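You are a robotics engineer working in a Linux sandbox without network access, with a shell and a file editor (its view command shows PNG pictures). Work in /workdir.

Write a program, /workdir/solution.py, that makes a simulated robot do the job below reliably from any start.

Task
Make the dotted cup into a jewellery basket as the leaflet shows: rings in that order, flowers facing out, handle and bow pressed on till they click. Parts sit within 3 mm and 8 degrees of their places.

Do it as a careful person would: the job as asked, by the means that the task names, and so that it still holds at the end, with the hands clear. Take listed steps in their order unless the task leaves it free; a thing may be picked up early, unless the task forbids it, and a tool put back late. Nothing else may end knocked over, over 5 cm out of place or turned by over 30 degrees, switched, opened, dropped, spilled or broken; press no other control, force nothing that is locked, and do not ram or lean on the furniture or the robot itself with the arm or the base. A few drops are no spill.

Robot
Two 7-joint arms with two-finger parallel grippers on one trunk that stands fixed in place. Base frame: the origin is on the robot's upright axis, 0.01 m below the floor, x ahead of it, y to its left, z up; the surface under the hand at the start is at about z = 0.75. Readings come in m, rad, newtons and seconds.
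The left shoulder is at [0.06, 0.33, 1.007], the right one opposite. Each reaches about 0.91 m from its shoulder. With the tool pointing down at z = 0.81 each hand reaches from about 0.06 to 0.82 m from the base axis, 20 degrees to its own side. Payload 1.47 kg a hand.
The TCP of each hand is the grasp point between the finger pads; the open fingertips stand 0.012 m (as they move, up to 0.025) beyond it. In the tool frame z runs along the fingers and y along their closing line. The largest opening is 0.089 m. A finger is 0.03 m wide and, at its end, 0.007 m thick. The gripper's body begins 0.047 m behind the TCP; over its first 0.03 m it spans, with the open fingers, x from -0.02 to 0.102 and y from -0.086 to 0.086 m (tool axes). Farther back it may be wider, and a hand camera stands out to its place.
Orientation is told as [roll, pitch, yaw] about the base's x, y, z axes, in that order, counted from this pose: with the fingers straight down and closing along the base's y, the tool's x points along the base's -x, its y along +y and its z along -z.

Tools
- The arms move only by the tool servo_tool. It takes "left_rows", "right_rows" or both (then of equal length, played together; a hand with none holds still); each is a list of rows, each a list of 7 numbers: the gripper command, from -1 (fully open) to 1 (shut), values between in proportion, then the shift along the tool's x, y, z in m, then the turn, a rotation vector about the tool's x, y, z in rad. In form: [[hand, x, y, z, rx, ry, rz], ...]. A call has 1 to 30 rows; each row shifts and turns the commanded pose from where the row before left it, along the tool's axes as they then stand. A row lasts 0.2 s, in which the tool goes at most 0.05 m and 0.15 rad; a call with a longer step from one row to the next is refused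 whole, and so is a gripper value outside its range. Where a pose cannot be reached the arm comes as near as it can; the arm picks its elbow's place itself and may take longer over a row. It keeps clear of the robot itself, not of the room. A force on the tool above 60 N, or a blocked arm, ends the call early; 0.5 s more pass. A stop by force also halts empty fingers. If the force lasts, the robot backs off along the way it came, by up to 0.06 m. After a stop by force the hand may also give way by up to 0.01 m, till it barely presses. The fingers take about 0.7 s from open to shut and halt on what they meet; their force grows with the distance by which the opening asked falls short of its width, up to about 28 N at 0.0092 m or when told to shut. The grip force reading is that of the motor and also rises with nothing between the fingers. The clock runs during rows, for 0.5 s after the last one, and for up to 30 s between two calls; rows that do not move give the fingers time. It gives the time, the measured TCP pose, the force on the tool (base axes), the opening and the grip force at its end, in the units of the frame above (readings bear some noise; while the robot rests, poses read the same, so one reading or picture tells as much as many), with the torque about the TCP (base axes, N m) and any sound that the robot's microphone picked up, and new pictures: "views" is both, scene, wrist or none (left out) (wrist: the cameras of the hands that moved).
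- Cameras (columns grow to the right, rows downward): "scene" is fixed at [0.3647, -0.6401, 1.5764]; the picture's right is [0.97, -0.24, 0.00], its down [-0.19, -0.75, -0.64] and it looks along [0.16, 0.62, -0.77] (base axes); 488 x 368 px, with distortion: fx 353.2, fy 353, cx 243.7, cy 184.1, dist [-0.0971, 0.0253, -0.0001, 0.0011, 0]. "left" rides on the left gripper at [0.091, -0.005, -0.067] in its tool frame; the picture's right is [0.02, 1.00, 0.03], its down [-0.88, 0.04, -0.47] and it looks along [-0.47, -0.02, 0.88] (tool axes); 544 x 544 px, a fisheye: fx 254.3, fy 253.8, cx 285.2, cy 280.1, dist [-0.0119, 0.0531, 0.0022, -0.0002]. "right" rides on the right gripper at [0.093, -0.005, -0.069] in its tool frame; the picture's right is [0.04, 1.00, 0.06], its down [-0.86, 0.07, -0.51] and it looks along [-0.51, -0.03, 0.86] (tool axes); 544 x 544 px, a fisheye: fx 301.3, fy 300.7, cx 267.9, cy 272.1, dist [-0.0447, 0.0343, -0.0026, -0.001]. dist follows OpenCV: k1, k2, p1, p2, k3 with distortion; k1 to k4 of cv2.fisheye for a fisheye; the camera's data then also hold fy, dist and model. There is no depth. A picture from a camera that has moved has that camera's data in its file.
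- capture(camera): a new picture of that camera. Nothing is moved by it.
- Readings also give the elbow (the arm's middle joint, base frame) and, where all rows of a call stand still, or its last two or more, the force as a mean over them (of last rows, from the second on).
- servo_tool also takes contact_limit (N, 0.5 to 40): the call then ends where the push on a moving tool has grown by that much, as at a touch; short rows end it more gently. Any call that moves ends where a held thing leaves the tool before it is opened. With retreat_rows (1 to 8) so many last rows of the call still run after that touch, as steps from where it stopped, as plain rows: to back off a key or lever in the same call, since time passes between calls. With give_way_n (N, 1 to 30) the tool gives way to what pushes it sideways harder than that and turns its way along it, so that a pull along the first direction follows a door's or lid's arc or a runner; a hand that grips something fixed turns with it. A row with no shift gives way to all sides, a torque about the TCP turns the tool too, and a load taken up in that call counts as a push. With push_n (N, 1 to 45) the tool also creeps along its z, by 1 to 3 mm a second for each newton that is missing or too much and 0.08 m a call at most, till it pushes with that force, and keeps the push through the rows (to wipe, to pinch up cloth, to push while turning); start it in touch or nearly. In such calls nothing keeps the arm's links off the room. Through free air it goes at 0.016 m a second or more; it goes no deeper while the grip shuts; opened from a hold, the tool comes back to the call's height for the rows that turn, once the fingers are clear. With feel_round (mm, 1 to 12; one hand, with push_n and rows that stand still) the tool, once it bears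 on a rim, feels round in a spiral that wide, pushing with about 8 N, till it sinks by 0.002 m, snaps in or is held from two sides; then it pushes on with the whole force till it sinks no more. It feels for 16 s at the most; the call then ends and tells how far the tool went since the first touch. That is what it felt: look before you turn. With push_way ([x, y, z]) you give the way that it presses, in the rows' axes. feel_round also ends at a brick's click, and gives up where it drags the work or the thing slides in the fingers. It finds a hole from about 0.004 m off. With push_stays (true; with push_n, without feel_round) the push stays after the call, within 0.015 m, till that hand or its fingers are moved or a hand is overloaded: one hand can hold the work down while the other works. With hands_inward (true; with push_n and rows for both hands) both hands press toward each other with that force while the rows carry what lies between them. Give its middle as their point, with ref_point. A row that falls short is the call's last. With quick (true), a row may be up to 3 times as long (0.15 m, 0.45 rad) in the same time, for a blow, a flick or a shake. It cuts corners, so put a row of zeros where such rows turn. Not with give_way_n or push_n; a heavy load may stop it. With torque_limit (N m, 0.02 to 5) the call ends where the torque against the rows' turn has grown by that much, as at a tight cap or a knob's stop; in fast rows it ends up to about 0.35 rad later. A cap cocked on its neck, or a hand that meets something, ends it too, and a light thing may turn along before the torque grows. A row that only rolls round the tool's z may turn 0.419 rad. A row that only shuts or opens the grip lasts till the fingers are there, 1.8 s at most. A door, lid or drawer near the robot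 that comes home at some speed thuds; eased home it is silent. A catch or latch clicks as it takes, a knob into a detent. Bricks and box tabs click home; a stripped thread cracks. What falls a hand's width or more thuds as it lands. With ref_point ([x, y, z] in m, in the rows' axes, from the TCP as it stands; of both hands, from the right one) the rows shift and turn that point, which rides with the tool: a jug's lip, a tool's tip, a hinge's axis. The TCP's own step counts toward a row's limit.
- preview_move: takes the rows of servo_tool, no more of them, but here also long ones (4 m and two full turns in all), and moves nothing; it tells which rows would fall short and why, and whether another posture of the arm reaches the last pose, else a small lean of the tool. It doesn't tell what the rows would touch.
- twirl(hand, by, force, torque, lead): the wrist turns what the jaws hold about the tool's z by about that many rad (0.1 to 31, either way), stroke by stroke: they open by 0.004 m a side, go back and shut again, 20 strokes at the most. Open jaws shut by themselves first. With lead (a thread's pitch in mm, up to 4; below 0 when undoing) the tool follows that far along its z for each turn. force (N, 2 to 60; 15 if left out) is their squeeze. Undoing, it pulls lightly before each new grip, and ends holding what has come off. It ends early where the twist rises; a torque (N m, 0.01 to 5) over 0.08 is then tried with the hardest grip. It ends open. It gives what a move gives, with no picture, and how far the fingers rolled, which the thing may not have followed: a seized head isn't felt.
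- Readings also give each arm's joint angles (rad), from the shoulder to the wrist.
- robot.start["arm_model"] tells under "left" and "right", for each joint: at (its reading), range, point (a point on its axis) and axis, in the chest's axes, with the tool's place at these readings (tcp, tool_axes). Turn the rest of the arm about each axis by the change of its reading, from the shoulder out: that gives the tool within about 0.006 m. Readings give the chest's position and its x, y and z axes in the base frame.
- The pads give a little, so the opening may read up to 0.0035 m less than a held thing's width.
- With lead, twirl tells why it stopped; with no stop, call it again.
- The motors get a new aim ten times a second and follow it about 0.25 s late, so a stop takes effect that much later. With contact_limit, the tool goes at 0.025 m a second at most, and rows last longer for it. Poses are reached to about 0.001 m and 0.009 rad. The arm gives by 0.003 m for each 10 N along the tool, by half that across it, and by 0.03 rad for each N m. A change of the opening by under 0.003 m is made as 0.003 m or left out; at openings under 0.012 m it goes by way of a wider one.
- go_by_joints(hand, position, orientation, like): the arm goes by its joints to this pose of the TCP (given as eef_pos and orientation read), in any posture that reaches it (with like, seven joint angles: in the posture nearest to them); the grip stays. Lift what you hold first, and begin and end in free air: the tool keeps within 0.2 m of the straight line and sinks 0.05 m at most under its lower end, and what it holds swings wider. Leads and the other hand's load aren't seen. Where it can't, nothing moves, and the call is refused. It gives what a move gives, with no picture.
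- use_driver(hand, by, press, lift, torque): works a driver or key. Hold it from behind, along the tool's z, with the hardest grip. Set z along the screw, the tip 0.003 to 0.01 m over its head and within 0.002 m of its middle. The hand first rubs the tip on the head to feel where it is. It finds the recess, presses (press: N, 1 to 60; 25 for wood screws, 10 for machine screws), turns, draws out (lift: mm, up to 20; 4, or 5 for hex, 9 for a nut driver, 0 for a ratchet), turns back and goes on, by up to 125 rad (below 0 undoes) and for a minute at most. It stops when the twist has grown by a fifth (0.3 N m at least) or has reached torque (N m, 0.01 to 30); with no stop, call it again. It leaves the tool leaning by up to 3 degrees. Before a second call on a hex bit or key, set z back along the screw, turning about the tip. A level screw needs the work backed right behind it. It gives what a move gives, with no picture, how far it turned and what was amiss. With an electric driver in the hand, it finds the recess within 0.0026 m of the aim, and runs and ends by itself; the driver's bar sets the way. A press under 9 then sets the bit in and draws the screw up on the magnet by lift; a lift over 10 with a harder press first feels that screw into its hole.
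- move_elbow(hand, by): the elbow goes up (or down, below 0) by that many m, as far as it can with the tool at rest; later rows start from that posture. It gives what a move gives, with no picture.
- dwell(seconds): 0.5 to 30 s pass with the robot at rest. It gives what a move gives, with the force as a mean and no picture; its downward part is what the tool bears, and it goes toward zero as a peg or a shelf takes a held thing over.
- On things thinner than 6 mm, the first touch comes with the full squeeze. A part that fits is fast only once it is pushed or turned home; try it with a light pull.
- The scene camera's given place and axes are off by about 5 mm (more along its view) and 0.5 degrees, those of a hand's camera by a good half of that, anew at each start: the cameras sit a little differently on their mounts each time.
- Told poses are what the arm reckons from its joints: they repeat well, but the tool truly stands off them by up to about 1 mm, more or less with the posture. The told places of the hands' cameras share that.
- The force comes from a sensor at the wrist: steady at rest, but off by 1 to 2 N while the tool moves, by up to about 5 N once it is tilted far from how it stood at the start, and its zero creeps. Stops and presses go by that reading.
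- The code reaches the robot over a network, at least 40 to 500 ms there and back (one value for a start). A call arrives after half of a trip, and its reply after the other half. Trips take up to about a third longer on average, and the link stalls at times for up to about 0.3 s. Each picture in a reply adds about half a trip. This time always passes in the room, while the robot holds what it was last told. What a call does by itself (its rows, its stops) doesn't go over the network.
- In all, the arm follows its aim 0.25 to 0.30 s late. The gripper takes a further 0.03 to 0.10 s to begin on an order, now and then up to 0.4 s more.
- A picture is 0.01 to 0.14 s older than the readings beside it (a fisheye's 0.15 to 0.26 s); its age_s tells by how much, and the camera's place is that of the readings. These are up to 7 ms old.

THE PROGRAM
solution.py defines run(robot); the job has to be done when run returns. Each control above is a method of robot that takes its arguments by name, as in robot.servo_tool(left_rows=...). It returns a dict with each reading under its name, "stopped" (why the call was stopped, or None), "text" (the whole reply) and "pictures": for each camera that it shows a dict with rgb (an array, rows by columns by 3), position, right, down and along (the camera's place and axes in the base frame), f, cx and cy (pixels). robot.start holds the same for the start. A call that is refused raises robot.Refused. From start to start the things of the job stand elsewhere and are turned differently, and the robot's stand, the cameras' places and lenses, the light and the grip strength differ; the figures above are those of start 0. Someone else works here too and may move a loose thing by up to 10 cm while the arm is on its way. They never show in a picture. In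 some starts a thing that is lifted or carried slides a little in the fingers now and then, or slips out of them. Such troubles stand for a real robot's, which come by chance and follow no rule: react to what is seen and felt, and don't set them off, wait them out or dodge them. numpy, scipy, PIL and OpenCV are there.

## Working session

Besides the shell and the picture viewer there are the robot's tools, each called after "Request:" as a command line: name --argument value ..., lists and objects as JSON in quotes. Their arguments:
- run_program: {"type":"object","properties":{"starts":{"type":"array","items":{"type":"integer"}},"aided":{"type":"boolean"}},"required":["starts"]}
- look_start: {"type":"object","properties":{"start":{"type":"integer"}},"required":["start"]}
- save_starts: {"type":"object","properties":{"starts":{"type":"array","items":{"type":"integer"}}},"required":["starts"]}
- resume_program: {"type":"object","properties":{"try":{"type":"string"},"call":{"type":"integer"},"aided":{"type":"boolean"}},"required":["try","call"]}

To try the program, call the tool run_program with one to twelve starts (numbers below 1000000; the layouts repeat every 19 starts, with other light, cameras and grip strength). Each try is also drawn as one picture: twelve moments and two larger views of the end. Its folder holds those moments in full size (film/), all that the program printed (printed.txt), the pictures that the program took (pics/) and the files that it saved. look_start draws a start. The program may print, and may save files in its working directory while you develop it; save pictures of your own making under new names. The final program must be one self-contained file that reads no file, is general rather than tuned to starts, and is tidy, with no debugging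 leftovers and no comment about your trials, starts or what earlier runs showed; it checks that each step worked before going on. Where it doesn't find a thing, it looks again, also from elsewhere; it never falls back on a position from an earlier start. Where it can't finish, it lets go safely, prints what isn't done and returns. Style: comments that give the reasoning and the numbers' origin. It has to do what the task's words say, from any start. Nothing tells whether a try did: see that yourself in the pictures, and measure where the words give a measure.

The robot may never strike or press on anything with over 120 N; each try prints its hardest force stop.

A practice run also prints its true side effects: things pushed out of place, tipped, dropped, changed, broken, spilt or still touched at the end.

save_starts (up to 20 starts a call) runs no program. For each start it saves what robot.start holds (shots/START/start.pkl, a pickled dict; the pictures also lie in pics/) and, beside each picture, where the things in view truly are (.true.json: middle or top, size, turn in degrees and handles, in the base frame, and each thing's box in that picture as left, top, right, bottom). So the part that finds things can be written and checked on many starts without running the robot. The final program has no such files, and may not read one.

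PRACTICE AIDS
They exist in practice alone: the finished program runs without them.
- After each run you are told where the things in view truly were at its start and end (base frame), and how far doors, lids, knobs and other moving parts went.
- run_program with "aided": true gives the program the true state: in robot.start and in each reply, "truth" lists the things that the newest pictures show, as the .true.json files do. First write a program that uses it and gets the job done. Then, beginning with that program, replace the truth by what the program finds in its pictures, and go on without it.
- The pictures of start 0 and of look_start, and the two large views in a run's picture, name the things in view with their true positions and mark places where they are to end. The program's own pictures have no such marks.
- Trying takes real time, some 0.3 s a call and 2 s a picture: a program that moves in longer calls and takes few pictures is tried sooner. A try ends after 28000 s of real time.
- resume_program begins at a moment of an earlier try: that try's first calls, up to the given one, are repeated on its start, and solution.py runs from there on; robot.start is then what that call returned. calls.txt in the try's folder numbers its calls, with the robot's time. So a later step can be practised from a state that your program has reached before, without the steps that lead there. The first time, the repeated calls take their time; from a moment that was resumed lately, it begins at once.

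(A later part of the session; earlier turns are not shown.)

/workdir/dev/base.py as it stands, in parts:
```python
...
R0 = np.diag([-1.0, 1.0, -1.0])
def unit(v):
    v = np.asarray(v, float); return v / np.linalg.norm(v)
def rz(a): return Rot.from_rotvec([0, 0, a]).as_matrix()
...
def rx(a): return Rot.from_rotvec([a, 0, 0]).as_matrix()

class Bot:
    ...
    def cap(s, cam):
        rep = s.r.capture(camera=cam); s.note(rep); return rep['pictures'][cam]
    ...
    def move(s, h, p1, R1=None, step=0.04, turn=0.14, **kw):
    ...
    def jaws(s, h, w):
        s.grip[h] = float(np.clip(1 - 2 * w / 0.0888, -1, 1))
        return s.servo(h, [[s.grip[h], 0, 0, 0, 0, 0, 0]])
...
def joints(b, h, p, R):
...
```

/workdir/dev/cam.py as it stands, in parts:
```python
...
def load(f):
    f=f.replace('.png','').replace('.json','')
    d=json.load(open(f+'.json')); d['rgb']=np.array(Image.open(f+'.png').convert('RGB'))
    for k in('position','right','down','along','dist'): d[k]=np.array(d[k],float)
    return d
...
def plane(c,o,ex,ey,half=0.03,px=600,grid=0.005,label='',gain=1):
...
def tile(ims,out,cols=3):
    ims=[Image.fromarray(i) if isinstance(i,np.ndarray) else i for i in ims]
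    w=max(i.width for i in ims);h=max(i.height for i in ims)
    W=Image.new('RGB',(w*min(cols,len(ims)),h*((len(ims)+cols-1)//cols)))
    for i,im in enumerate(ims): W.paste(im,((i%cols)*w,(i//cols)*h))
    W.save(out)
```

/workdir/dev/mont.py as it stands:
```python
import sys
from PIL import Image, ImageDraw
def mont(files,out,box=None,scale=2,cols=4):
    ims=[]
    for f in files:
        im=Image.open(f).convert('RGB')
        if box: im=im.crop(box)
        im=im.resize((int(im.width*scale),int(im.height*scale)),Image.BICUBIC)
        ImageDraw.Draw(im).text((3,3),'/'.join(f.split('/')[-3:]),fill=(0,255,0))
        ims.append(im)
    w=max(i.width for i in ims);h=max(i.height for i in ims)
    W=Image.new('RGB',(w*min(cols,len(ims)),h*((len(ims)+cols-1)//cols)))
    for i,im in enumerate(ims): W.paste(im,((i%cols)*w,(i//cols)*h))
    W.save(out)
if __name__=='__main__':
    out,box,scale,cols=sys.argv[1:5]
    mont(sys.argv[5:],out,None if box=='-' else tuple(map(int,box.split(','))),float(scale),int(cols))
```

View /workdir/tmp/a.png

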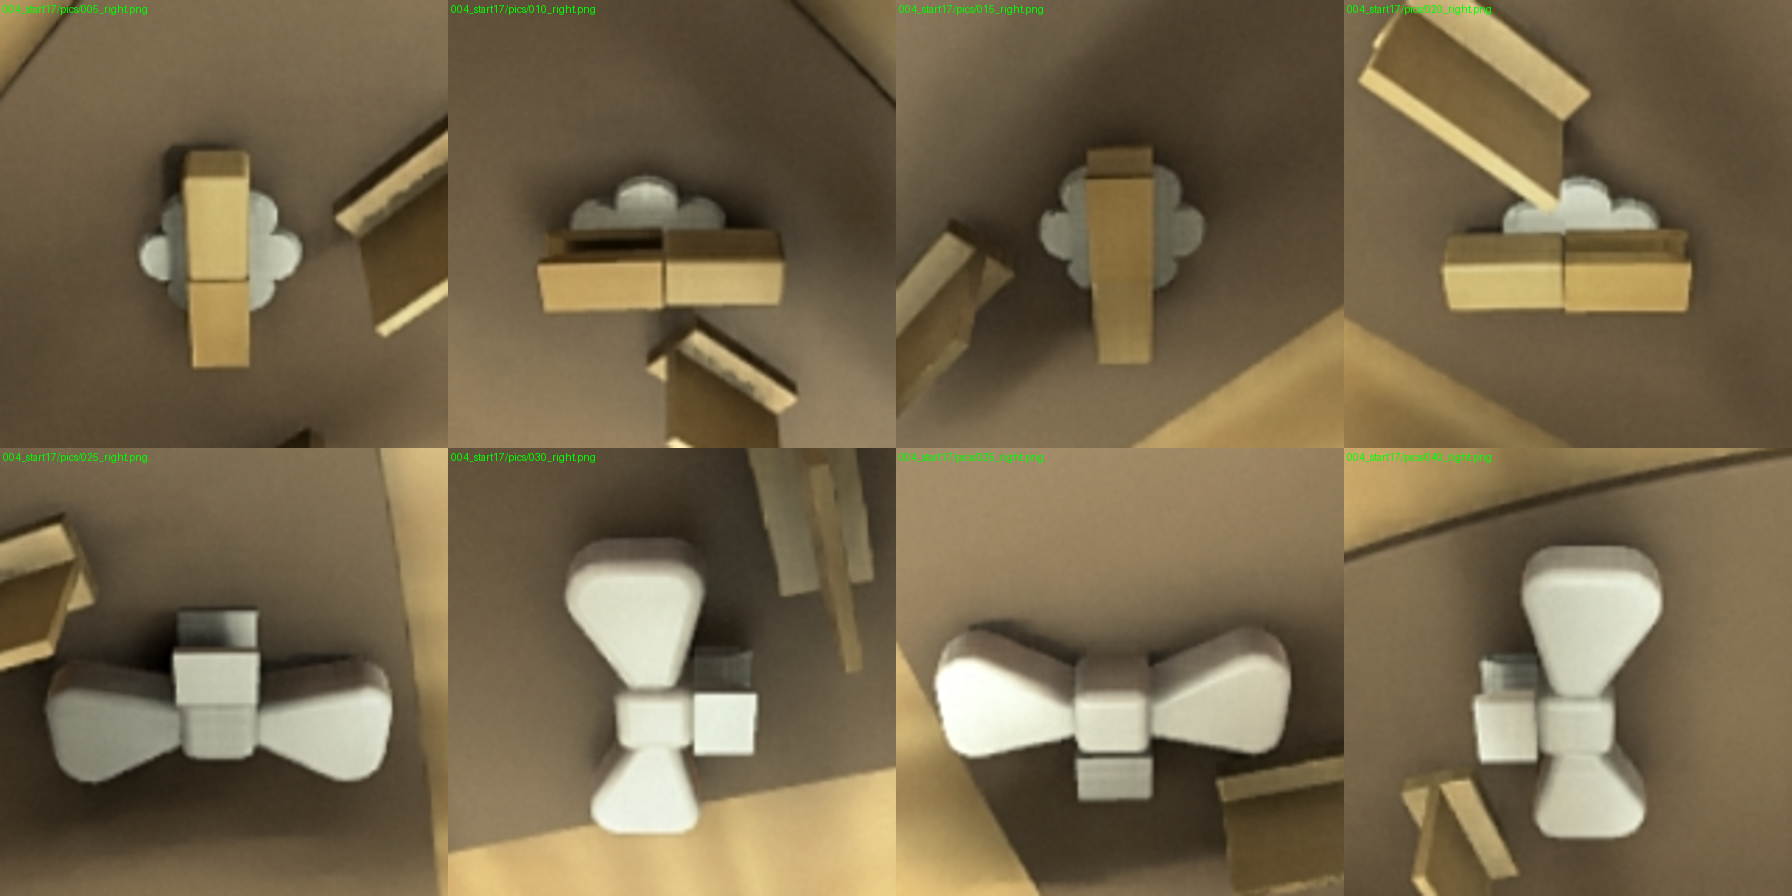

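```bash
cd /workdir && cat >> dev/base.py <<'E'
def tip(w): return 0.012 + np.sqrt(0.055**2 - (w / 2 - 0.0444 + 0.035465)**2) - 0.042039
def frame(z, x):
    z = unit(z); y = unit(np.cross(z, x)); return np.array([np.cross(y, z), y, z]).T
E
cat > dev/e3.py <<'E'
def run(robot):
    b = Bot(robot)
    T = dict(b.truth)
    def st(h, tag): 
        L = b.last; print(tag, L['time'], L[h + '_eef_pos'], L[h + '_orientation'], L[h + '_force'], L[h + '_gripper_width'], L[h + '_finger_force'], L['stopped'])
    joints(b, 'left', [0.45, 0.11, 0.95], rz(np.pi / 2) @ R0)
    P = np.array([0.45, 0.0, 0.955]); h = 'right'
    def show(name, rolls, P=P):
        first = True
        for a in rolls:
            R = frame([0, 1, 0], [0, 0, 1]) @ rz(np.radians(a))
            p = P - R[:, 2] * 0.025
            if first: joints(b, h, p - [0, 0.08, 0], R); first = False
            b.move(h, p, R, turn=0.14)
            b.cap('left'); st(h, name + ' roll %d' % a); print(b.truth.get(name))
        b.cap('right')
        b.move(h, p - [0, 0.08, 0], R)
    def pick(name, yaw, off, w, ztip):
        t = T[name]; c = np.array(t['centre']); R = rz(np.radians(yaw)) @ R0
        p = c + rz(np.radians(yaw)) @ np.array([off, 0, 0]); p[2] = ztip + 0.025
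        joints(b, h, [p[0], p[1], 0.93], R); b.jaws(h, w)
        b.move(h, p + [0, 0, 0.02], R); b.move(h, p, R, contact_limit=5); st(h, 'down')
        b.jaws(h, 0); st(h, 'shut'); b.cap(h)
        b.move(h, [p[0], p[1], 0.93], R); st(h, 'up')
        return p, R
    def back(p, R, w):
        joints(b, h, [p[0], p[1], 0.93], R); b.move(h, p + [0, 0, 0.02], R); b.move(h, p, R, contact_limit=5); b.jaws(h, w); b.move(h, [p[0], p[1], 0.93], R)
    p, R = pick('white flower peg', 134, 0.0, 0.018, 0.757)
    show('white flower peg', [-90, 0, 90, 180])
    back(p, R, 0.018)
    p, R = pick('white flower peg', 134, 0.022, 0.018, 0.757)
    show('white flower peg', [90, 0, -90])
    back(p, R, 0.018)
    p, R = pick('white bow', 76, 0.031, 0.03, 0.754)
    show('white bow', [-90, 0, 90])
    back(p, R, 0.03)
    p, R = pick('arched handle', 90, 0, 0.03, 0.843)
    print(b.last['text'])
    show('arched handle', [0, 90], np.array([0.45, -0.045, 0.935]))
E
cat dev/base.py dev/e3.py > solution.py
```

```text
(no output)
```

Request:
run_program --starts '[17]' --aided true

```text
start 17: the program ran to its end; ended at 111 s after 80 calls; force stops 0; side effects: jb handle is still touched; picture: runs/005_start17/film.png
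truly, at the start (base frame, m): basket body middle [0.62, 0.084, 0.774], turned -62.0 degrees; ring post middle [0.652, 0.408, 0.777], turned -33.0 degrees; wide gold ring middle [0.501, 0.33, 0.763], turned -74.0 degrees; blue stone ring middle [0.576, 0.336, 0.763], turned 114.0 degrees; red stone ring middle [0.582, 0.261, 0.763], turned -44.0 degrees; wide silver ring middle [0.507, 0.255, 0.763], turned -24.0 degrees; white flower peg middle [0.507, -0.314, 0.758], turned -136.0 degrees; yellow flower peg middle [0.649, -0.347, 0.758], turned -18.0 degrees; arched handle middle [0.637, -0.243, 0.803], turned -90.0 degrees; white bow middle [0.547, -0.186, 0.758], turned 76.0 degrees; ring board middle [0.587, 0.337, 0.756], turned -85.0 degrees; trim board middle [0.608, -0.286, 0.761], turned -90.0 degrees
truly, at the end (base frame, m): basket body middle [0.62, 0.084, 0.774], turned -62.0 degrees; ring post middle [0.652, 0.408, 0.777], turned -33.0 degrees; wide gold ring middle [0.501, 0.33, 0.763], turned -74.0 degrees; blue stone ring middle [0.576, 0.336, 0.763], turned 114.0 degrees; red stone ring middle [0.582, 0.261, 0.763], turned -44.0 degrees; wide silver ring middle [0.507, 0.255, 0.763], turned -24.0 degrees; white flower peg middle [0.515, -0.313, 0.758], turned -128.0 degrees; yellow flower peg middle [0.651, -0.347, 0.758], turned -18.0 degrees; arched handle middle [0.467, -0.071, 0.919], turned -160.0 degrees; white bow middle [0.546, -0.186, 0.758], turned 88.0 degrees; trim board middle [0.61, -0.285, 0.761], turned -90.0 degrees; ring board middle [0.587, 0.337, 0.756], turned -85.0 degrees; jewellery basket leaflet middle [0.872, 0.039, 0.879], turned -91.0 degrees
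07]}
short right [ 0.45  -0.025  0.955] [4.0000e-04 2.1676e+00]
white bow roll 90 85.3 [0.4502, -0.0248, 0.9553] [1.579, 0.974, 0.007] [-1.0, 0.8, 0.4] 0.0179 27.6 None
{'name': 'white bow', 'centre': [0.432, -0.004, 0.981], 'size': [0.049, 0.012, 0.025], 'yaw': 1.0, 'tilt': 136, 'foot_top_z': [0.955, 1.007]}
short right [ 0.45  -0.105  0.955] [0.0802 2.1676]
refused it found no way there; nothing moved
joints want [0.15 0.41 0.   1.61 0.   1.13 1.72] got [0.164, 0.412, -0.016, 1.606, 0.005, 1.126, 1.721] 97.8 None
down 102.0 [0.6367, -0.2428, 0.8679] [-0.002, -0.005, 1.576] [-0.1, 0.4, -0.2] 0.0296 0.1 None
shut 103.3 [0.6367, -0.2428, 0.8678] [-0.002, -0.005, 1.576] [0.1, 0.5, 0.1] 0.0051 26.9 None
up 104.6 [0.6373, -0.2439, 0.9305] [0.004, 0.004, 1.567] [-0.4, 0.0, -0.4] 0.0051 26.5 None
time: 104.6
left_eef_pos: [0.4494, 0.1103, 0.9502]
left_orientation: [-0.002, 0.0, 1.569]
left_force: [-0.2, -0.4, 0.1]
left_moment: [0.05, -0.04, 0.0]
left_gripper_width: 0.0888
left_finger_force: 0.0
left_joint angles: [0.553, -0.056, -0.04, 2.154, -0.002, 1.042, -1.058]
left_elbow: [0.0921, 0.3128, 1.3018]
right_eef_pos: [0.6373, -0.2439, 0.9305]
right_orientation: [0.004, 0.004, 1.567]
right_force: [-0.4, 0.0, -0.4]
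right_moment: [0.0, -0.06, -0.01]
right_gripper_width: 0.0051
right_finger_force: 26.5
right_joint angles: [0.169, 0.414, -0.024, 1.6, 0.007, 1.131, 1.719]
right_elbow: [0.2241, -0.3031, 1.2541]
right joints allow a turn about the tool's z of: [1.396, -5.236]
chest position: [-0.0, 0.0001, 1.0069]
chest axes: [[1.0, 0.0, 0.0], [0.0, 1.0, 0.0], [0.0, 0.0, 1.0]]
solution.py:128: UserWarning: Gimbal lock detected. Setting third angle to zero since it is not possible to uniquely determine all angles.
  if first: joints(b, h, p - [0, 0.08, 0], R); first = False
refused it found no way there; nothing moved
short right [ 0.45  -0.07   0.935] [0.0751 0.9359]
arched handle roll 0 109.0 [0.5051, -0.121, 0.9342] [1.234, 0.923, 0.351] [-0.3, 0.1, 0.3] 0.0051 26.0 None
{'name': 'arched handle', 'centre': [0.467, -0.071, 0.919], 'size': [0.082, 0.005, 0.097], 'yaw': -160.0, 'tilt': 77, 'foot_top_z': [0.873, 0.965]}
short right [ 0.45  -0.07   0.935] [0.0749 2.3053]
arched handle roll 90 110.0 [0.5049, -0.121, 0.9337] [1.234, 0.923, 0.351] [-0.4, 0.3, 0.5] 0.0051 26.4 None
{'name': 'arched handle', 'centre': [0.467, -0.071, 0.919], 'size': [0.082, 0.005, 0.097], 'yaw': -160.0, 'tilt': 77, 'foot_top_z': [0.873, 0.964]}
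short right [ 0.45  -0.15   0.935] [0.0621 2.3053]
```

```bash
cd /workdir; cat runs/005_start17/printed.txt; ls runs/005_start17/pics/*.png
```

```text
joints want [ 0.51 -0.05  0.    2.15  0.    1.04 -1.06] got [0.553, -0.054, -0.04, 2.154, -0.002, 1.042, -1.054] 2.5 None
joints want [ 0.04 -0.03  0.    2.19  0.    0.99  0.84] got [0.168, -0.033, -0.131, 2.192, -0.003, 0.983, 0.84] 7.0 None
stopped stopped in row 1 (right hand): the force on the tool changed by as much as was asked; the commanded pose now lies on the row's line, as far along as the tool got
short right [ 0.507 -0.314  0.782] [0.0107 0.0024]
down 11.2 [0.5068, -0.3141, 0.7927] [-0.002, 0.0, 2.34] [-0.5, -0.5, 0.0] 0.0176 0.0 stopped in row 1 (right hand): the force on the tool changed by as much as was asked; the commanded pose now lies on the row's line, as far along as the tool got
shut 12.3 [0.5068, -0.3141, 0.7927] [-0.002, 0.0, 2.34] [-0.6, -0.2, -0.3] 0.0 23.0 None
up 13.9 [0.507, -0.3131, 0.9304] [0.005, 0.0, 2.332] [0.0, 0.0, -0.4] 0.0 22.2 None
joints want [-0.06  0.23  0.    2.4   1.52  1.6   2.09] got [-0.045, 0.227, -0.017, 2.396, 1.517, 1.606, 2.087] 16.5 None
white flower peg roll -90 17.8 [0.4492, -0.0248, 0.9549] [1.573, -0.002, -0.002] [-0.4, 0.2, 0.9] 0.0 22.8 None
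{'name': 'white flower peg', 'centre': [0.508, -0.314, 0.758], 'size': [0.024, 0.012, 0.034], 'yaw': -136.0, 'tilt': 90, 'foot_top_z': [0.752, 0.764]}
short right [ 0.45  -0.025  0.955] [5.000e-04 5.898e-01]
white flower peg roll 0 20.2 [0.4504, -0.0253, 0.9549] [1.568, 0.981, -0.002] [-0.6, 0.1, 0.5] 0.0 23.2 None
{'name': 'white flower peg', 'centre': [0.508, -0.314, 0.758], 'size': [0.024, 0.012, 0.034], 'yaw': -136.0, 'tilt': 90, 'foot_top_z': [0.752, 0.764]}
short right [ 0.45  -0.025  0.955] [5.0000e-04 2.1626e+00]
white flower peg roll 90 21.2 [0.4504, -0.0251, 0.9552] [1.567, 0.979, 0.0] [-0.6, 0.5, 0.6] 0.0 22.4 None
{'name': 'white flower peg', 'centre': [0.508, -0.314, 0.758], 'size': [0.024, 0.012, 0.034], 'yaw': -136.0, 'tilt': 90, 'foot_top_z': [0.752, 0.764]}
white flower peg roll 180 25.8 [0.4504, -0.025, 0.9552] [2.419, -1.571, -0.85] [-0.5, 0.6, 0.9] 0.0 23.2 None
{'name': 'white flower peg', 'centre': [0.508, -0.314, 0.758], 'size': [0.024, 0.012, 0.034], 'yaw': -136.0, 'tilt': 90, 'foot_top_z': [0.752, 0.764]}
joints want [ 0.04 -0.03  0.    2.19  0.    0.99  0.84] got [-0.117, -0.03, 0.15, 2.185, 0.009, 0.988, 0.836] 30.0 None
stopped stopped in row 1 (right hand): the force on the tool changed by as much as was asked; the commanded pose now lies on the row's line, as far along as the tool got
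short right [ 0.507 -0.314  0.782] [0.0064 0.0061]
joints want [ 0.07 -0.08  0.    2.24 -0.    0.98  0.88] got [-0.082, -0.079, 0.155, 2.238, 0.012, 0.981, 0.873] 36.6 None
stopped stopped in row 1 (right hand): the force on the tool changed by as much as was asked; the commanded pose now lies on the row's line, as far along as the tool got
short right [ 0.492 -0.298  0.782] [0.007  0.0109]
down 40.5 [0.4924, -0.2977, 0.789] [-0.009, 0.006, 2.34] [0.1, 0.6, 0.7] 0.0179 0.0 stopped in row 1 (right hand): the force on the tool changed by as much as was asked; the commanded pose now lies on the row's line, as far along as the tool got
shut 42.0 [0.4913, -0.2983, 0.7884] [0.003, 0.0, 2.341] [-0.3, 0.3, 0.1] 0.0 22.5 None
up 43.6 [0.4916, -0.2982, 0.9303] [0.002, 0.0, 2.341] [-0.1, 0.2, -0.5] 0.0 22.7 None
joints want [-0.06  0.23  0.    2.4   1.52  1.6  -1.06] got [-0.098, 0.223, 0.037, 2.4, 1.513, 1.592, -1.052] 46.6 None
white flower peg roll 90 47.9 [0.4492, -0.0245, 0.9551] [-1.569, 0.0, -3.14] [-0.7, 1.1, 0.3] 0.0 22.6 None
{'name': 'white flower peg', 'centre': [0.511, -0.314, 0.758], 'size': [0.024, 0.012, 0.034], 'yaw': -134.0, 'tilt': 90, 'foot_top_z': [0.752, 0.764]}
white flower peg roll 0 51.1 [0.4504, -0.0249, 0.9552] [0.67, 1.569, -0.899] [-0.9, 0.6, 0.8] 0.0 22.1 None
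{'name': 'white flower peg', 'centre': [0.511, -0.314, 0.758], 'size': [0.024, 0.012, 0.034], 'yaw': -134.0, 'tilt': 90, 'foot_top_z': [0.752, 0.764]}
white flower peg roll -90 56.1 [0.4504, -0.0248, 0.9553] [1.578, 0.002, -0.002] [-0.5, 0.7, 0.7] 0.0 22.5 None
{'name': 'white flower peg', 'centre': [0.511, -0.314, 0.758], 'size': [0.024, 0.012, 0.034], 'yaw': -134.0, 'tilt': 90, 'foot_top_z': [0.752, 0.764]}
joints want [ 0.07 -0.08  0.    2.24 -0.    0.98  0.88] got [0.051, -0.08, 0.021, 2.241, 0.005, 0.981, 0.874] 63.2 None
stopped stopped in row 1 (right hand): the force on the tool changed by as much as was asked; the commanded pose now lies on the row's line, as far along as the tool got
short right [ 0.492 -0.298  0.782] [0.0063 0.004 ]
joints want [0.34 0.21 0.   1.88 0.   1.04 2.15] got [0.335, 0.215, 0.005, 1.883, -0.003, 1.044, 2.157] 71.2 None
down 75.2 [0.5544, -0.1558, 0.7784] [-0.001, -0.007, 1.326] [0.0, 0.4, -0.2] 0.0301 0.1 None
shut 76.5 [0.5543, -0.1558, 0.7785] [-0.001, -0.007, 1.326] [-0.2, 0.4, 0.0] 0.0179 28.1 None
up 78.1 [0.5543, -0.1559, 0.9303] [0.002, 0.004, 1.327] [-0.2, 0.5, 0.2] 0.0179 28.2 None
joints want [-0.06  0.23  0.    2.4   1.52  1.6   2.09] got [-0.024, 0.225, -0.038, 2.402, 1.522, 1.607, 2.087] 80.7 None
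white bow roll -90 81.9 [0.4499, -0.0247, 0.9541] [1.569, 0.002, 0.0] [-1.3, 0.9, 0.5] 0.0179 27.5 None
{'name': 'white bow', 'centre': [0.418, -0.004, 0.954], 'size': [0.049, 0.012, 0.025], 'yaw': 1.0, 'tilt': 168, 'foot_top_z': [0.936, 0.971]}
short right [ 0.45  -0.025  0.955] [4.000e-04 5.948e-01]
white bow roll 0 84.3 [0.4504, -0.025, 0.9552] [1.58, 0.976, 0.009] [-1.3, 0.8, 0.5] 0.0179 27.7 None
{'name': 'white bow', 'centre': [0.432, -0.004, 0.981], 'size': [0.049, 0.012, 0.025], 'yaw': 1.0, 'tilt': 136, 'foot_top_z': [0.955, 1.007]}
short right [ 0.45  -0.025  0.955] [4.0000e-04 2.1676e+00]
white bow roll 90 85.3 [0.4502, -0.0248, 0.9553] [1.579, 0.974, 0.007] [-1.0, 0.8, 0.4] 0.0179 27.6 None
{'name': 'white bow', 'centre': [0.432, -0.004, 0.981], 'size': [0.049, 0.012, 0.025], 'yaw': 1.0, 'tilt': 136, 'foot_top_z': [0.955, 1.007]}
short right [ 0.45  -0.105  0.955] [0.0802 2.1676]
refused it found no way there; nothing moved
joints want [0.15 0.41 0.   1.61 0.   1.13 1.72] got [0.164, 0.412, -0.016, 1.606, 0.005, 1.126, 1.721] 97.8 None
down 102.0 [0.6367, -0.2428, 0.8679] [-0.002, -0.005, 1.576] [-0.1, 0.4, -0.2] 0.0296 0.1 None
shut 103.3 [0.6367, -0.2428, 0.8678] [-0.002, -0.005, 1.576] [0.1, 0.5, 0.1] 0.0051 26.9 None
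up 104.6 [0.6373, -0.2439, 0.9305] [0.004, 0.004, 1.567] [-0.4, 0.0, -0.4] 0.0051 26.5 None
time: 104.6
left_eef_pos: [0.4494, 0.1103, 0.9502]
left_orientation: [-0.002, 0.0, 1.569]
left_force: [-0.2, -0.4, 0.1]
left_moment: [0.05, -0.04, 0.0]
left_gripper_width: 0.0888
left_finger_force: 0.0
left_joint angles: [0.553, -0.056, -0.04, 2.154, -0.002, 1.042, -1.058]
left_elbow: [0.0921, 0.3128, 1.3018]
right_eef_pos: [0.6373, -0.2439, 0.9305]
right_orientation: [0.004, 0.004, 1.567]
right_force: [-0.4, 0.0, -0.4]
right_moment: [0.0, -0.06, -0.01]
right_gripper_width: 0.0051
right_finger_force: 26.5
right_joint angles: [0.169, 0.414, -0.024, 1.6, 0.007, 1.131, 1.719]
right_elbow: [0.2241, -0.3031, 1.2541]
right joints allow a turn about the tool's z of: [1.396, -5.236]
chest position: [-0.0, 0.0001, 1.0069]
chest axes: [[1.0, 0.0, 0.0], [0.0, 1.0, 0.0], [0.0, 0.0, 1.0]]
solution.py:128: UserWarning: Gimbal lock detected. Setting third angle to zero since it is not possible to uniquely determine all angles.
  if first: joints(b, h, p - [0, 0.08, 0], R); first = False
refused it found no way there; nothing moved
short right [ 0.45  -0.07   0.935] [0.0751 0.9359]
arched handle roll 0 109.0 [0.5051, -0.121, 0.9342] [1.234, 0.923, 0.351] [-0.3, 0.1, 0.3] 0.0051 26.0 None
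{'name': 'arched handle', 'centre': [0.467, -0.071, 0.919], 'size': [0.082, 0.005, 0.097], 'yaw': -160.0, 'tilt': 77, 'foot_top_z': [0.873, 0.965]}
short right [ 0.45  -0.07   0.935] [0.0749 2.3053]
arched handle roll 90 110.0 [0.5049, -0.121, 0.9337] [1.234, 0.923, 0.351] [-0.4, 0.3, 0.5] 0.0051 26.4 None
{'name': 'arched handle', 'centre': [0.467, -0.071, 0.919], 'size': [0.082, 0.005, 0.097], 'yaw': -160.0, 'tilt': 77, 'foot_top_z': [0.873, 0.964]}
short right [ 0.45  -0.15   0.935] [0.0621 2.3053]
runs/005_start17/pics/000_left.png
runs/005_start17/pics/000_right.png
runs/005_start17/pics/000_scene.png
runs/005_start17/pics/009_right.png
runs/005_start17/pics/014_left.png
runs/005_start17/pics/016_left.png
runs/005_start17/pics/018_left.png
runs/005_start17/pics/021_left.png
runs/005_start17/pics/022_right.png
runs/005_start17/pics/037_right.png
runs/005_start17/pics/042_left.png
runs/005_start17/pics/044_left.png
runs/005_start17/pics/047_left.png
runs/005_start17/pics/048_right.png
runs/005_start17/pics/063_right.png
runs/005_start17/pics/068_left.png
runs/005_start17/pics/070_left.png
runs/005_start17/pics/072_left.png
runs/005_start17/pics/073_right.png
runs/005_start17/pics/089_right.png
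runs/005_start17/pics/094_left.png
runs/005_start17/pics/096_left.png
runs/005_start17/pics/097_right.png
```

```bash
cd /workdir; P=runs/005_start17/pics; python3 dev/mont.py tmp/a.png - 0.9 4 $P/009_right.png $P/014_left.png $P/021_left.png $P/044_left.png $P/063_right.png $P/068_left.png $P/070_left.png $P/089_right.png
```

```text
(no output)
```

View /workdir/tmp/a.png

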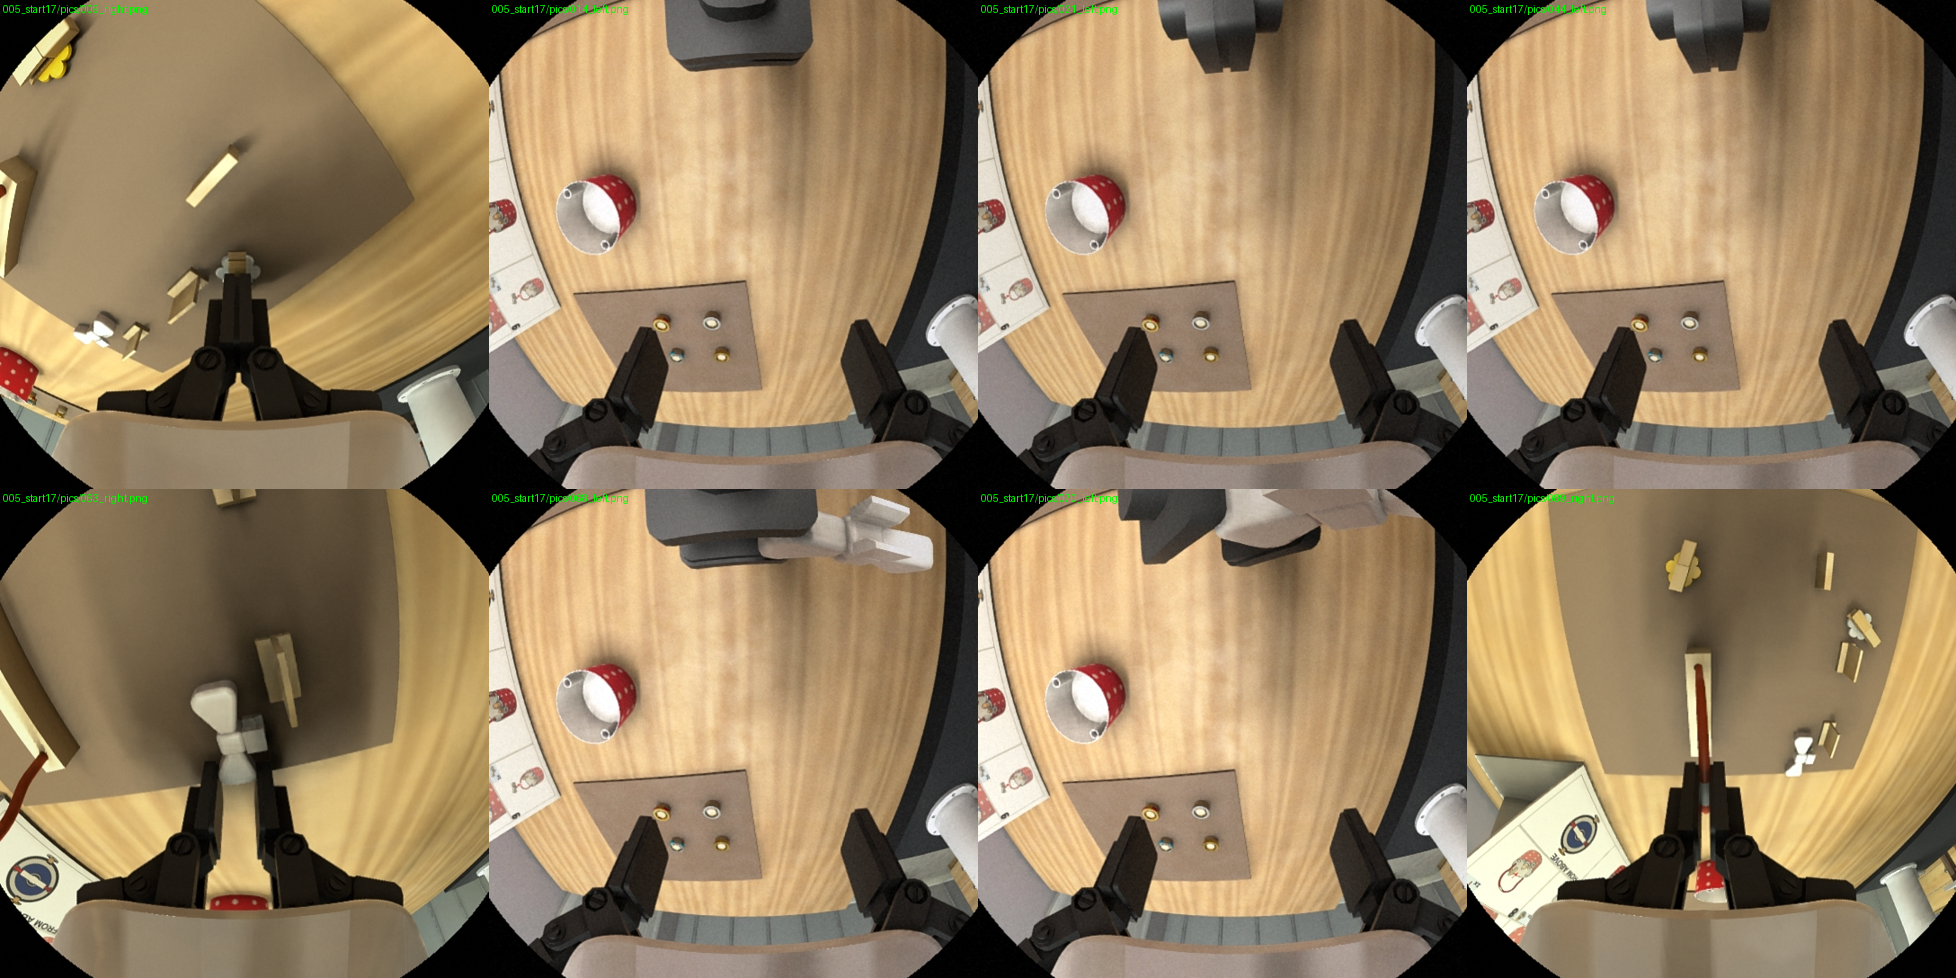

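```bash
cd /workdir && cat > dev/e4.py <<'E'
def run(robot):
    b = Bot(robot)
    T = dict(b.truth)
    def st(h, tag): 
        L = b.last; print(tag, L['time'], L[h + '_eef_pos'], L[h + '_orientation'], L[h + '_force'], L[h + '_gripper_width'], L[h + '_finger_force'], L['stopped'])
    RL = rz(np.pi / 2) @ R0
    joints(b, 'left', [0.45, 0.075, 0.95], RL)
    P = np.array([0.45, 0.0, 0.955]); h = 'right'
    def show(name, views):
        first = True
        for a, up, off in views:
            R = rx(np.radians(up)) @ frame([0, 1, 0], [0, 0, 1]) @ rz(np.radians(a))
            p = P - R @ (np.array([0, 0, 0.025]) + off)
            if first: joints(b, h, p - [0, 0.08, 0], R); first = False
            b.move(h, p, R, turn=0.14)
            b.cap('left'); st(h, name + ' roll %d' % a); print(b.truth.get(name))
        b.cap('right')
        b.move(h, p - [0, 0.1, 0], R)
    def pick(name, yaw, off, w, ztip):
        t = b.truth[name]; c = np.array(t['centre']); R = rz(np.radians(yaw)) @ R0
        p = c + rz(np.radians(yaw)) @ np.array([off, 0, 0]); p[2] = ztip + 0.025
        joints(b, h, [p[0], p[1], 0.93], R); b.jaws(h, w)
        b.move(h, p + [0, 0, 0.02], R); b.move(h, p, R, contact_limit=5); st(h, 'down')
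        b.jaws(h, 0); st(h, 'shut'); b.cap(h)
        b.move(h, [p[0], p[1], 0.93], R); st(h, 'up')
        return p, R
    def back(p, R, w):
        joints(b, h, [p[0], p[1], 0.93], R); b.move(h, p + [0, 0, 0.02], R); b.move(h, p, R, contact_limit=5); b.jaws(h, w); b.move(h, [p[0], p[1], 0.93], R)
    p, R = pick('yellow flower peg', 72, 0.02, 0.018, 0.757)
    o = np.array([0.02, 0, 0])
    show('yellow flower peg', [(-90, 0, o), (-90, 70, o), (-90, 10, o), (-40, 0, o)])
    back(p, R, 0.018)
    p, R = pick('white bow', 76, 0.031, 0.03, 0.754)
    o = np.array([0.031, 0, -0.004])
    show('white bow', [(-90, 0, o), (-90, 70, o), (-40, 0, o)])
    back(p, R, 0.03)
    o = np.array([0, 0, -0.01])
    b.jaws(h, 0.02)
    show('none', [(-90, 0, o), (-179, 0, o)])
    b.move('left', [0.45, 0.0, 1.15], RL)
    show('none', [(-90, 0, o), (-179, 0, o)])
    b.move('left', [0.45, 0.075, 0.99], RL)
    p, R = pick('arched handle', 90, 0, 0.03, 0.843)
    o = np.array([0, 0, 0.04])
    show('arched handle', [(-90, 0, o)])
    back(p, R, 0.03)
    b.move('right', [0.45, -0.35, 0.95])
    h = 'left'
    b.jaws(h, 0.03); b.cap(h)
    c = np.array(b.truth['basket body']['centre'])
    R = rz(np.radians(118)) @ R0
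    p = c - 0.041 * np.array([np.cos(np.radians(28)), np.sin(np.radians(28)), 0]); p[2] = 0.801 - 0.012 + 0.025
    b.move(h, p + [0, 0, 0.05], R); b.cap(h); print(b.truth['basket body'])
    c = np.array(b.truth['basket body']['centre'])
    p = c - 0.041 * np.array([np.cos(np.radians(28)), np.sin(np.radians(28)), 0]); p[2] = 0.801 - 0.012 + 0.025
    b.move(h, p + [0, 0, 0.05], R)
    b.move(h, p, R, contact_limit=4); st(h, 'cup down'); b.jaws(h, 0); st(h, 'cup shut'); b.cap(h); print(b.truth['basket body'])
    b.move(h, p + [0, 0, 0.03], R); st(h, 'cup up'); b.cap(h); print(b.truth['basket body'])
    q = p + [-0.14, -0.05, 0]
    b.move(h, q + [0, 0, 0.03], R); b.move(h, q, R, contact_limit=4); st(h, 'cup set'); b.jaws(h, 0.03); b.move(h, q + [0, 0, 0.06], R); b.cap(h); print(b.truth['basket body'])
    print(b.last['text'])
E
cat dev/base.py dev/e4.py > solution.py
```

```text
(no output)
```

Request:
run_program --starts '[17]' --aided true

```text
start 17: the program ran to its end; ended at 129 s after 95 calls; force stops 0; side effects: none; picture: runs/006_start17/film.png
truly, at the start (base frame, m): basket body middle [0.62, 0.084, 0.774], turned -62.0 degrees; ring post middle [0.652, 0.408, 0.777], turned -33.0 degrees; wide gold ring middle [0.501, 0.33, 0.763], turned -74.0 degrees; blue stone ring middle [0.576, 0.336, 0.763], turned 114.0 degrees; red stone ring middle [0.582, 0.261, 0.763], turned -44.0 degrees; wide silver ring middle [0.507, 0.255, 0.763], turned -24.0 degrees; white flower peg middle [0.507, -0.314, 0.758], turned -136.0 degrees; yellow flower peg middle [0.649, -0.347, 0.758], turned -18.0 degrees; arched handle middle [0.637, -0.243, 0.803], turned -90.0 degrees; white bow middle [0.547, -0.186, 0.758], turned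 76.0 degrees; ring board middle [0.587, 0.337, 0.756], turned -85.0 degrees; trim board middle [0.608, -0.286, 0.761], turned -90.0 degrees
truly, at the end (base frame, m): basket body middle [0.479, 0.033, 0.774], turned -62.0 degrees; ring post middle [0.652, 0.408, 0.777], turned -33.0 degrees; wide gold ring middle [0.501, 0.33, 0.763], turned -74.0 degrees; blue stone ring middle [0.576, 0.336, 0.763], turned 114.0 degrees; red stone ring middle [0.582, 0.261, 0.763], turned -44.0 degrees; wide silver ring middle [0.507, 0.255, 0.763], turned -24.0 degrees; white flower peg middle [0.512, -0.307, 0.758], turned -136.0 degrees; yellow flower peg middle [0.65, -0.343, 0.758], turned -18.0 degrees; arched handle middle [0.642, -0.233, 0.803], turned -90.0 degrees; white bow middle [0.547, -0.184, 0.758], turned 81.0 degrees; trim board middle [0.613, -0.276, 0.761], turned -90.0 degrees; ring board middle [0.587, 0.337, 0.756], turned -85.0 degrees; jewellery basket leaflet middle [0.872, 0.039, 0.879], turned -91.0 degrees
652, 0.9545] [1.574, 0.005, -0.003] [-0.9, 0.6, 0.5] 0.0051 26.0 None
{'name': 'arched handle', 'centre': [0.45, -0.001, 0.953], 'size': [0.082, 0.005, 0.097], 'yaw': 180.0, 'tilt': 87, 'foot_top_z': [0.947, 0.958]}
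joints want [0.17 0.43 0.   1.57 0.   1.14 1.74] got [0.19, 0.435, -0.033, 1.569, 0.019, 1.138, 1.723] 104.7 None
{'name': 'basket body', 'centre': [0.62, 0.084, 0.774], 'size': [0.084, 0.084, 0.055], 'yaw': -62.0, 'tilt': 0, 'foot_top_z': [0.746, 0.801]}
cup down 119.5 [0.583, 0.0647, 0.8144] [0.002, 0.003, 2.061] [0.3, -0.4, 0.0] 0.0301 0.1 None
cup shut 120.8 [0.5833, 0.0645, 0.8155] [-0.012, 0.0, 2.06] [-0.2, -0.7, 2.5] 0.0051 26.0 None
{'name': 'basket body', 'centre': [0.618, 0.082, 0.774], 'size': [0.084, 0.084, 0.055], 'yaw': -62.0, 'tilt': 1, 'foot_top_z': [0.746, 0.802]}
short left [0.584 0.065 0.844] [0.0027 0.0073]
cup up 122.7 [0.5843, 0.0651, 0.8414] [0.007, 0.002, 2.06] [0.2, -0.5, -0.2] 0.0048 26.3 None
{'name': 'basket body', 'centre': [0.617, 0.082, 0.798], 'size': [0.084, 0.084, 0.055], 'yaw': -62.0, 'tilt': 4, 'foot_top_z': [0.768, 0.829]}
stopped stopped in row 1 (left hand): the force on the tool changed by as much as was asked; the commanded pose now lies on the row's line, as far along as the tool got
short left [0.444 0.015 0.814] [0.0026 0.0114]
cup set 126.7 [0.4448, 0.0142, 0.8163] [-0.009, 0.007, 2.059] [0.4, -0.2, 1.0] 0.0051 26.3 stopped in row 1 (left hand): the force on the tool changed by as much as was asked; the commanded pose now lies on the row's line, as far along as the tool got
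{'name': 'basket body', 'centre': [0.479, 0.033, 0.774], 'size': [0.084, 0.084, 0.055], 'yaw': -62.0, 'tilt': 0, 'foot_top_z': [0.746, 0.801]}
time: 129.0
left_eef_pos: [0.4441, 0.0151, 0.8735]
left_orientation: [0.003, 0.004, 2.06]
left_force: [0.1, -0.4, -0.5]
left_moment: [0.05, 0.02, 0.01]
left_gripper_width: 0.0301
left_finger_force: 0.1
left_joint angles: [0.798, 0.201, -0.117, 2.079, 0.037, 0.862, -0.424]
left_elbow: [0.1411, 0.2562, 1.2839]
right_eef_pos: [0.4503, -0.3494, 0.9507]
right_orientation: [0.0, 0.002, 1.571]
right_force: [-0.7, 0.2, -0.3]
right_moment: [-0.02, -0.11, -0.02]
right_gripper_width: 0.0301
right_finger_force: 0.2
right_joint angles: [0.091, -0.246, -0.131, 2.347, -0.04, 1.038, 1.553]
right_elbow: [0.0397, -0.339, 1.304]
left joints allow a turn about the tool's z of: [2.618, -3.491]
chest position: [-0.0, 0.0001, 1.0069]
chest axes: [[1.0, 0.0, 0.0], [0.0, 1.0, 0.0], [0.0, 0.0, 1.0]]
stops so far: 2
```

```bash
cd /workdir; grep -v "^joints want" runs/006_start17/printed.txt | head -70; ls runs/006_start17/pics/ | grep png | tr '\n' ' '
```

```text
down 12.5 [0.6551, -0.3279, 0.7815] [0.004, 0.003, 1.258] [-0.3, 0.0, -0.4] 0.0176 0.0 None
shut 13.6 [0.655, -0.328, 0.7816] [0.002, 0.003, 1.258] [-0.3, 0.0, -0.4] 0.0088 28.1 None
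up 15.2 [0.6547, -0.3283, 0.9291] [0.001, 0.003, 1.25] [-0.2, -0.1, -0.4] 0.0088 28.9 None
yellow flower peg roll -90 18.9 [0.4708, -0.0255, 0.9548] [1.567, 0.003, 0.0] [-0.7, 0.1, 0.4] 0.0083 28.1 None
{'name': 'yellow flower peg', 'centre': [0.449, -0.001, 0.955], 'size': [0.024, 0.012, 0.034], 'yaw': -176.0, 'tilt': 89, 'foot_top_z': [0.943, 0.967]}
stopped stopped in row 7 (right hand): the arm was blocked (hand on something outside); the commanded pose is now the measured one
short right [ 0.47  -0.009  0.932] [0.017  0.5616]
yellow flower peg roll -90 20.9 [0.4705, -0.0161, 0.9467] [2.231, -0.012, 0.002] [-1.0, 1.2, 0.7] 0.0088 27.9 stopped in row 7 (right hand): the arm was blocked (hand on something outside); the commanded pose is now the measured one
{'name': 'yellow flower peg', 'centre': [0.45, 0.003, 0.961], 'size': [0.024, 0.012, 0.034], 'yaw': 90.0, 'tilt': 90, 'foot_top_z': [0.947, 0.974]}
yellow flower peg roll -90 22.5 [0.4698, -0.0247, 0.9496] [1.742, 0.005, 0.002] [-0.8, 0.9, 0.9] 0.0088 27.9 None
{'name': 'yellow flower peg', 'centre': [0.449, -0.001, 0.954], 'size': [0.024, 0.012, 0.034], 'yaw': 94.0, 'tilt': 89, 'foot_top_z': [0.941, 0.967]}
yellow flower peg roll -40 24.7 [0.4634, -0.0249, 0.9402] [1.569, 0.871, -0.002] [-0.8, 0.6, 0.6] 0.0083 28.4 None
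{'name': 'yellow flower peg', 'centre': [0.45, -0.001, 0.956], 'size': [0.024, 0.012, 0.034], 'yaw': 180.0, 'tilt': 40, 'foot_top_z': [0.935, 0.977]}
down 43.5 [0.5566, -0.1539, 0.7792] [-0.005, 0.002, 1.327] [-0.3, 0.2, -0.2] 0.0296 0.1 None
shut 45.4 [0.5566, -0.1539, 0.7793] [-0.005, 0.002, 1.327] [-0.5, 0.3, 0.0] 0.0179 28.4 None
up 47.1 [0.5565, -0.1539, 0.9297] [0.002, -0.002, 1.325] [-0.2, 0.4, -0.4] 0.0179 28.0 None
white bow roll -90 51.0 [0.4811, -0.0208, 0.9547] [1.567, 0.001, 0.0] [-0.5, 0.7, 0.5] 0.0179 28.1 None
{'name': 'white bow', 'centre': [0.449, 0.001, 0.956], 'size': [0.049, 0.012, 0.025], 'yaw': 0.0, 'tilt': 174, 'foot_top_z': [0.941, 0.971]}
stopped stopped in row 7 (right hand): the arm was blocked (hand on something outside); the commanded pose is now the measured one
short right [ 0.481 -0.007  0.935] [0.0156 0.5486]
white bow roll -90 53.0 [0.4818, -0.0135, 0.9495] [2.244, -0.01, 0.002] [-0.9, 1.2, 1.1] 0.0179 28.3 stopped in row 7 (right hand): the arm was blocked (hand on something outside); the commanded pose is now the measured one
{'name': 'white bow', 'centre': [0.45, 0.003, 0.964], 'size': [0.049, 0.012, 0.025], 'yaw': -4.0, 'tilt': 141, 'foot_top_z': [0.948, 0.979]}
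white bow roll -40 55.5 [0.4694, -0.0206, 0.9297] [1.562, 0.871, -0.012] [-1.0, 0.6, 0.6] 0.0179 28.1 None
{'name': 'white bow', 'centre': [0.45, 0.001, 0.955], 'size': [0.049, 0.012, 0.025], 'yaw': -1.0, 'tilt': 136, 'foot_top_z': [0.929, 0.981]}
stopped stopped in row 1 (right hand): the force on the tool changed by as much as was asked; the commanded pose now lies on the row's line, as far along as the tool got
none roll -90 70.9 [0.4491, -0.0149, 0.9551] [1.571, 0.009, 0.004] [-0.8, 0.7, 0.3] 0.0195 0.1 None
None
none roll -179 74.1 [0.4503, -0.0153, 0.9554] [1.152, -1.558, 0.42] [-0.8, 0.3, 1.0] 0.0195 0.0 None
None
none roll -90 81.2 [0.4509, -0.0156, 0.9549] [1.566, -0.003, 0.004] [-0.7, 0.3, 0.8] 0.0195 0.0 None
None
none roll -179 84.4 [0.4492, -0.0142, 0.9557] [1.677, -1.555, -0.11] [-0.6, 0.7, 0.5] 0.0195 0.0 None
None
down 94.2 [0.6416, -0.2331, 0.8676] [-0.005, 0.004, 1.564] [-0.3, 0.1, 0.2] 0.0296 0.0 None
shut 95.4 [0.6417, -0.2331, 0.8677] [-0.007, 0.004, 1.566] [-0.1, -0.1, 0.3] 0.0051 26.4 None
up 96.8 [0.6421, -0.2331, 0.9295] [0.004, -0.005, 1.576] [-0.3, 0.4, 0.0] 0.0051 26.9 None
arched handle roll -90 100.6 [0.4498, -0.0652, 0.9545] [1.574, 0.005, -0.003] [-0.9, 0.6, 0.5] 0.0051 26.0 None
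{'name': 'arched handle', 'centre': [0.45, -0.001, 0.953], 'size': [0.082, 0.005, 0.097], 'yaw': 180.0, 'tilt': 87, 'foot_top_z': [0.947, 0.958]}
{'name': 'basket body', 'centre': [0.62, 0.084, 0.774], 'size': [0.084, 0.084, 0.055], 'yaw': -62.0, 'tilt': 0, 'foot_top_z': [0.746, 0.801]}
cup down 119.5 [0.583, 0.0647, 0.8144] [0.002, 0.003, 2.061] [0.3, -0.4, 0.0] 0.0301 0.1 None
cup shut 120.8 [0.5833, 0.0645, 0.8155] [-0.012, 0.0, 2.06] [-0.2, -0.7, 2.5] 0.0051 26.0 None
{'name': 'basket body', 'centre': [0.618, 0.082, 0.774], 'size': [0.084, 0.084, 0.055], 'yaw': -62.0, 'tilt': 1, 'foot_top_z': [0.746, 0.802]}
short left [0.584 0.065 0.844] [0.0027 0.0073]
cup up 122.7 [0.5843, 0.0651, 0.8414] [0.007, 0.002, 2.06] [0.2, -0.5, -0.2] 0.0048 26.3 None
{'name': 'basket body', 'centre': [0.617, 0.082, 0.798], 'size': [0.084, 0.084, 0.055], 'yaw': -62.0, 'tilt': 4, 'foot_top_z': [0.768, 0.829]}
stopped stopped in row 1 (left hand): the force on the tool changed by as much as was asked; the commanded pose now lies on the row's line, as far along as the tool got
short left [0.444 0.015 0.814] [0.0026 0.0114]
cup set 126.7 [0.4448, 0.0142, 0.8163] [-0.009, 0.007, 2.059] [0.4, -0.2, 1.0] 0.0051 26.3 stopped in row 1 (left hand): the force on the tool changed by as much as was asked; the commanded pose now lies on the row's line, as far along as the tool got
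{'name': 'basket body', 'centre': [0.479, 0.033, 0.774], 'size': [0.084, 0.084, 0.055], 'yaw': -62.0, 'tilt': 0, 'foot_top_z': [0.746, 0.801]}
time: 129.0
left_eef_pos: [0.4441, 0.0151, 0.8735]
left_orientation: [0.003, 0.004, 2.06]
left_force: [0.1, -0.4, -0.5]
left_moment: [0.05, 0.02, 0.01]
left_gripper_width: 0.0301
left_finger_force: 0.1
left_joint angles: [0.798, 0.201, -0.117, 2.079, 0.037, 0.862, -0.424]
left_elbow: [0.1411, 0.2562, 1.2839]
right_eef_pos: [0.4503, -0.3494, 0.9507]
right_orientation: [0.0, 0.002, 1.571]
right_force: [-0.7, 0.2, -0.3]
right_moment: [-0.02, -0.11, -0.02]
right_gripper_width: 0.0301
right_finger_force: 0.2
right_joint angles: [0.091, -0.246, -0.131, 2.347, -0.04, 1.038, 1.553]
right_elbow: [0.0397, -0.339, 1.304]
left joints allow a turn about the tool's z of: [2.618, -3.491]
chest position: [-0.0, 0.0001, 1.0069]
chest axes: [[1.0, 0.0, 0.0], [0.0, 1.0, 0.0], [0.0, 0.0, 1.0]]
stops so far: 2
000_left.png 000_right.png 000_scene.png 009_right.png 014_left.png 016_left.png 018_left.png 021_left.png 022_right.png 037_right.png 042_left.png 045_left.png 047_left.png 048_right.png 060_left.png 063_left.png 064_right.png 070_left.png 073_left.png 074_right.png 084_right.png 089_left.png 090_right.png 101_left.png 103_left.png 108_left.png 110_left.png 116_left.png 
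```

```bash
cd /workdir && cat > tmp/m.py <<'E'
import sys; sys.path.insert(0,'dev')
from cam import *
P='runs/006_start17/pics/'
X,Y,Z=np.eye(3)
ims=[]
for n,o in [('014',[0.449,-0.001,0.9595]),('016',[0.45,0.003,0.9655]),('021',[0.45,-0.001,0.96]),('042',[0.449,0.001,0.968]),('045',[0.45,0.003,0.97]),('047',[0.45,0.001,0.96])]:
    ims.append(plane(load(P+n+'_left'),o,X,Y,0.027,640,label=n))
tile(ims,'tmp/a.png')
ims=[]
for n,o,hf in [('060',[0.449,-0.0149,0.97],0.035),('063',[0.4503,-0.0153,0.97],0.035),('070',[0.4509,-0.1156,0.955],0.2),('073',[0.4492,-0.1142,0.9557],0.2),('089',[0.45,-0.001,0.953],0.06)]:
    ims.append(plane(load(P+n+'_left'),o,X,Y,hf,640,grid=0.005 if hf<0.05 else 0.01 if hf<0.1 else 0.02,label=n,gain=1.3))
ims.append(Image.open(P+'103_left.png'))
tile(ims,'tmp/b.png')
E
python3 tmp/m.py
```

```text
(no output)
```

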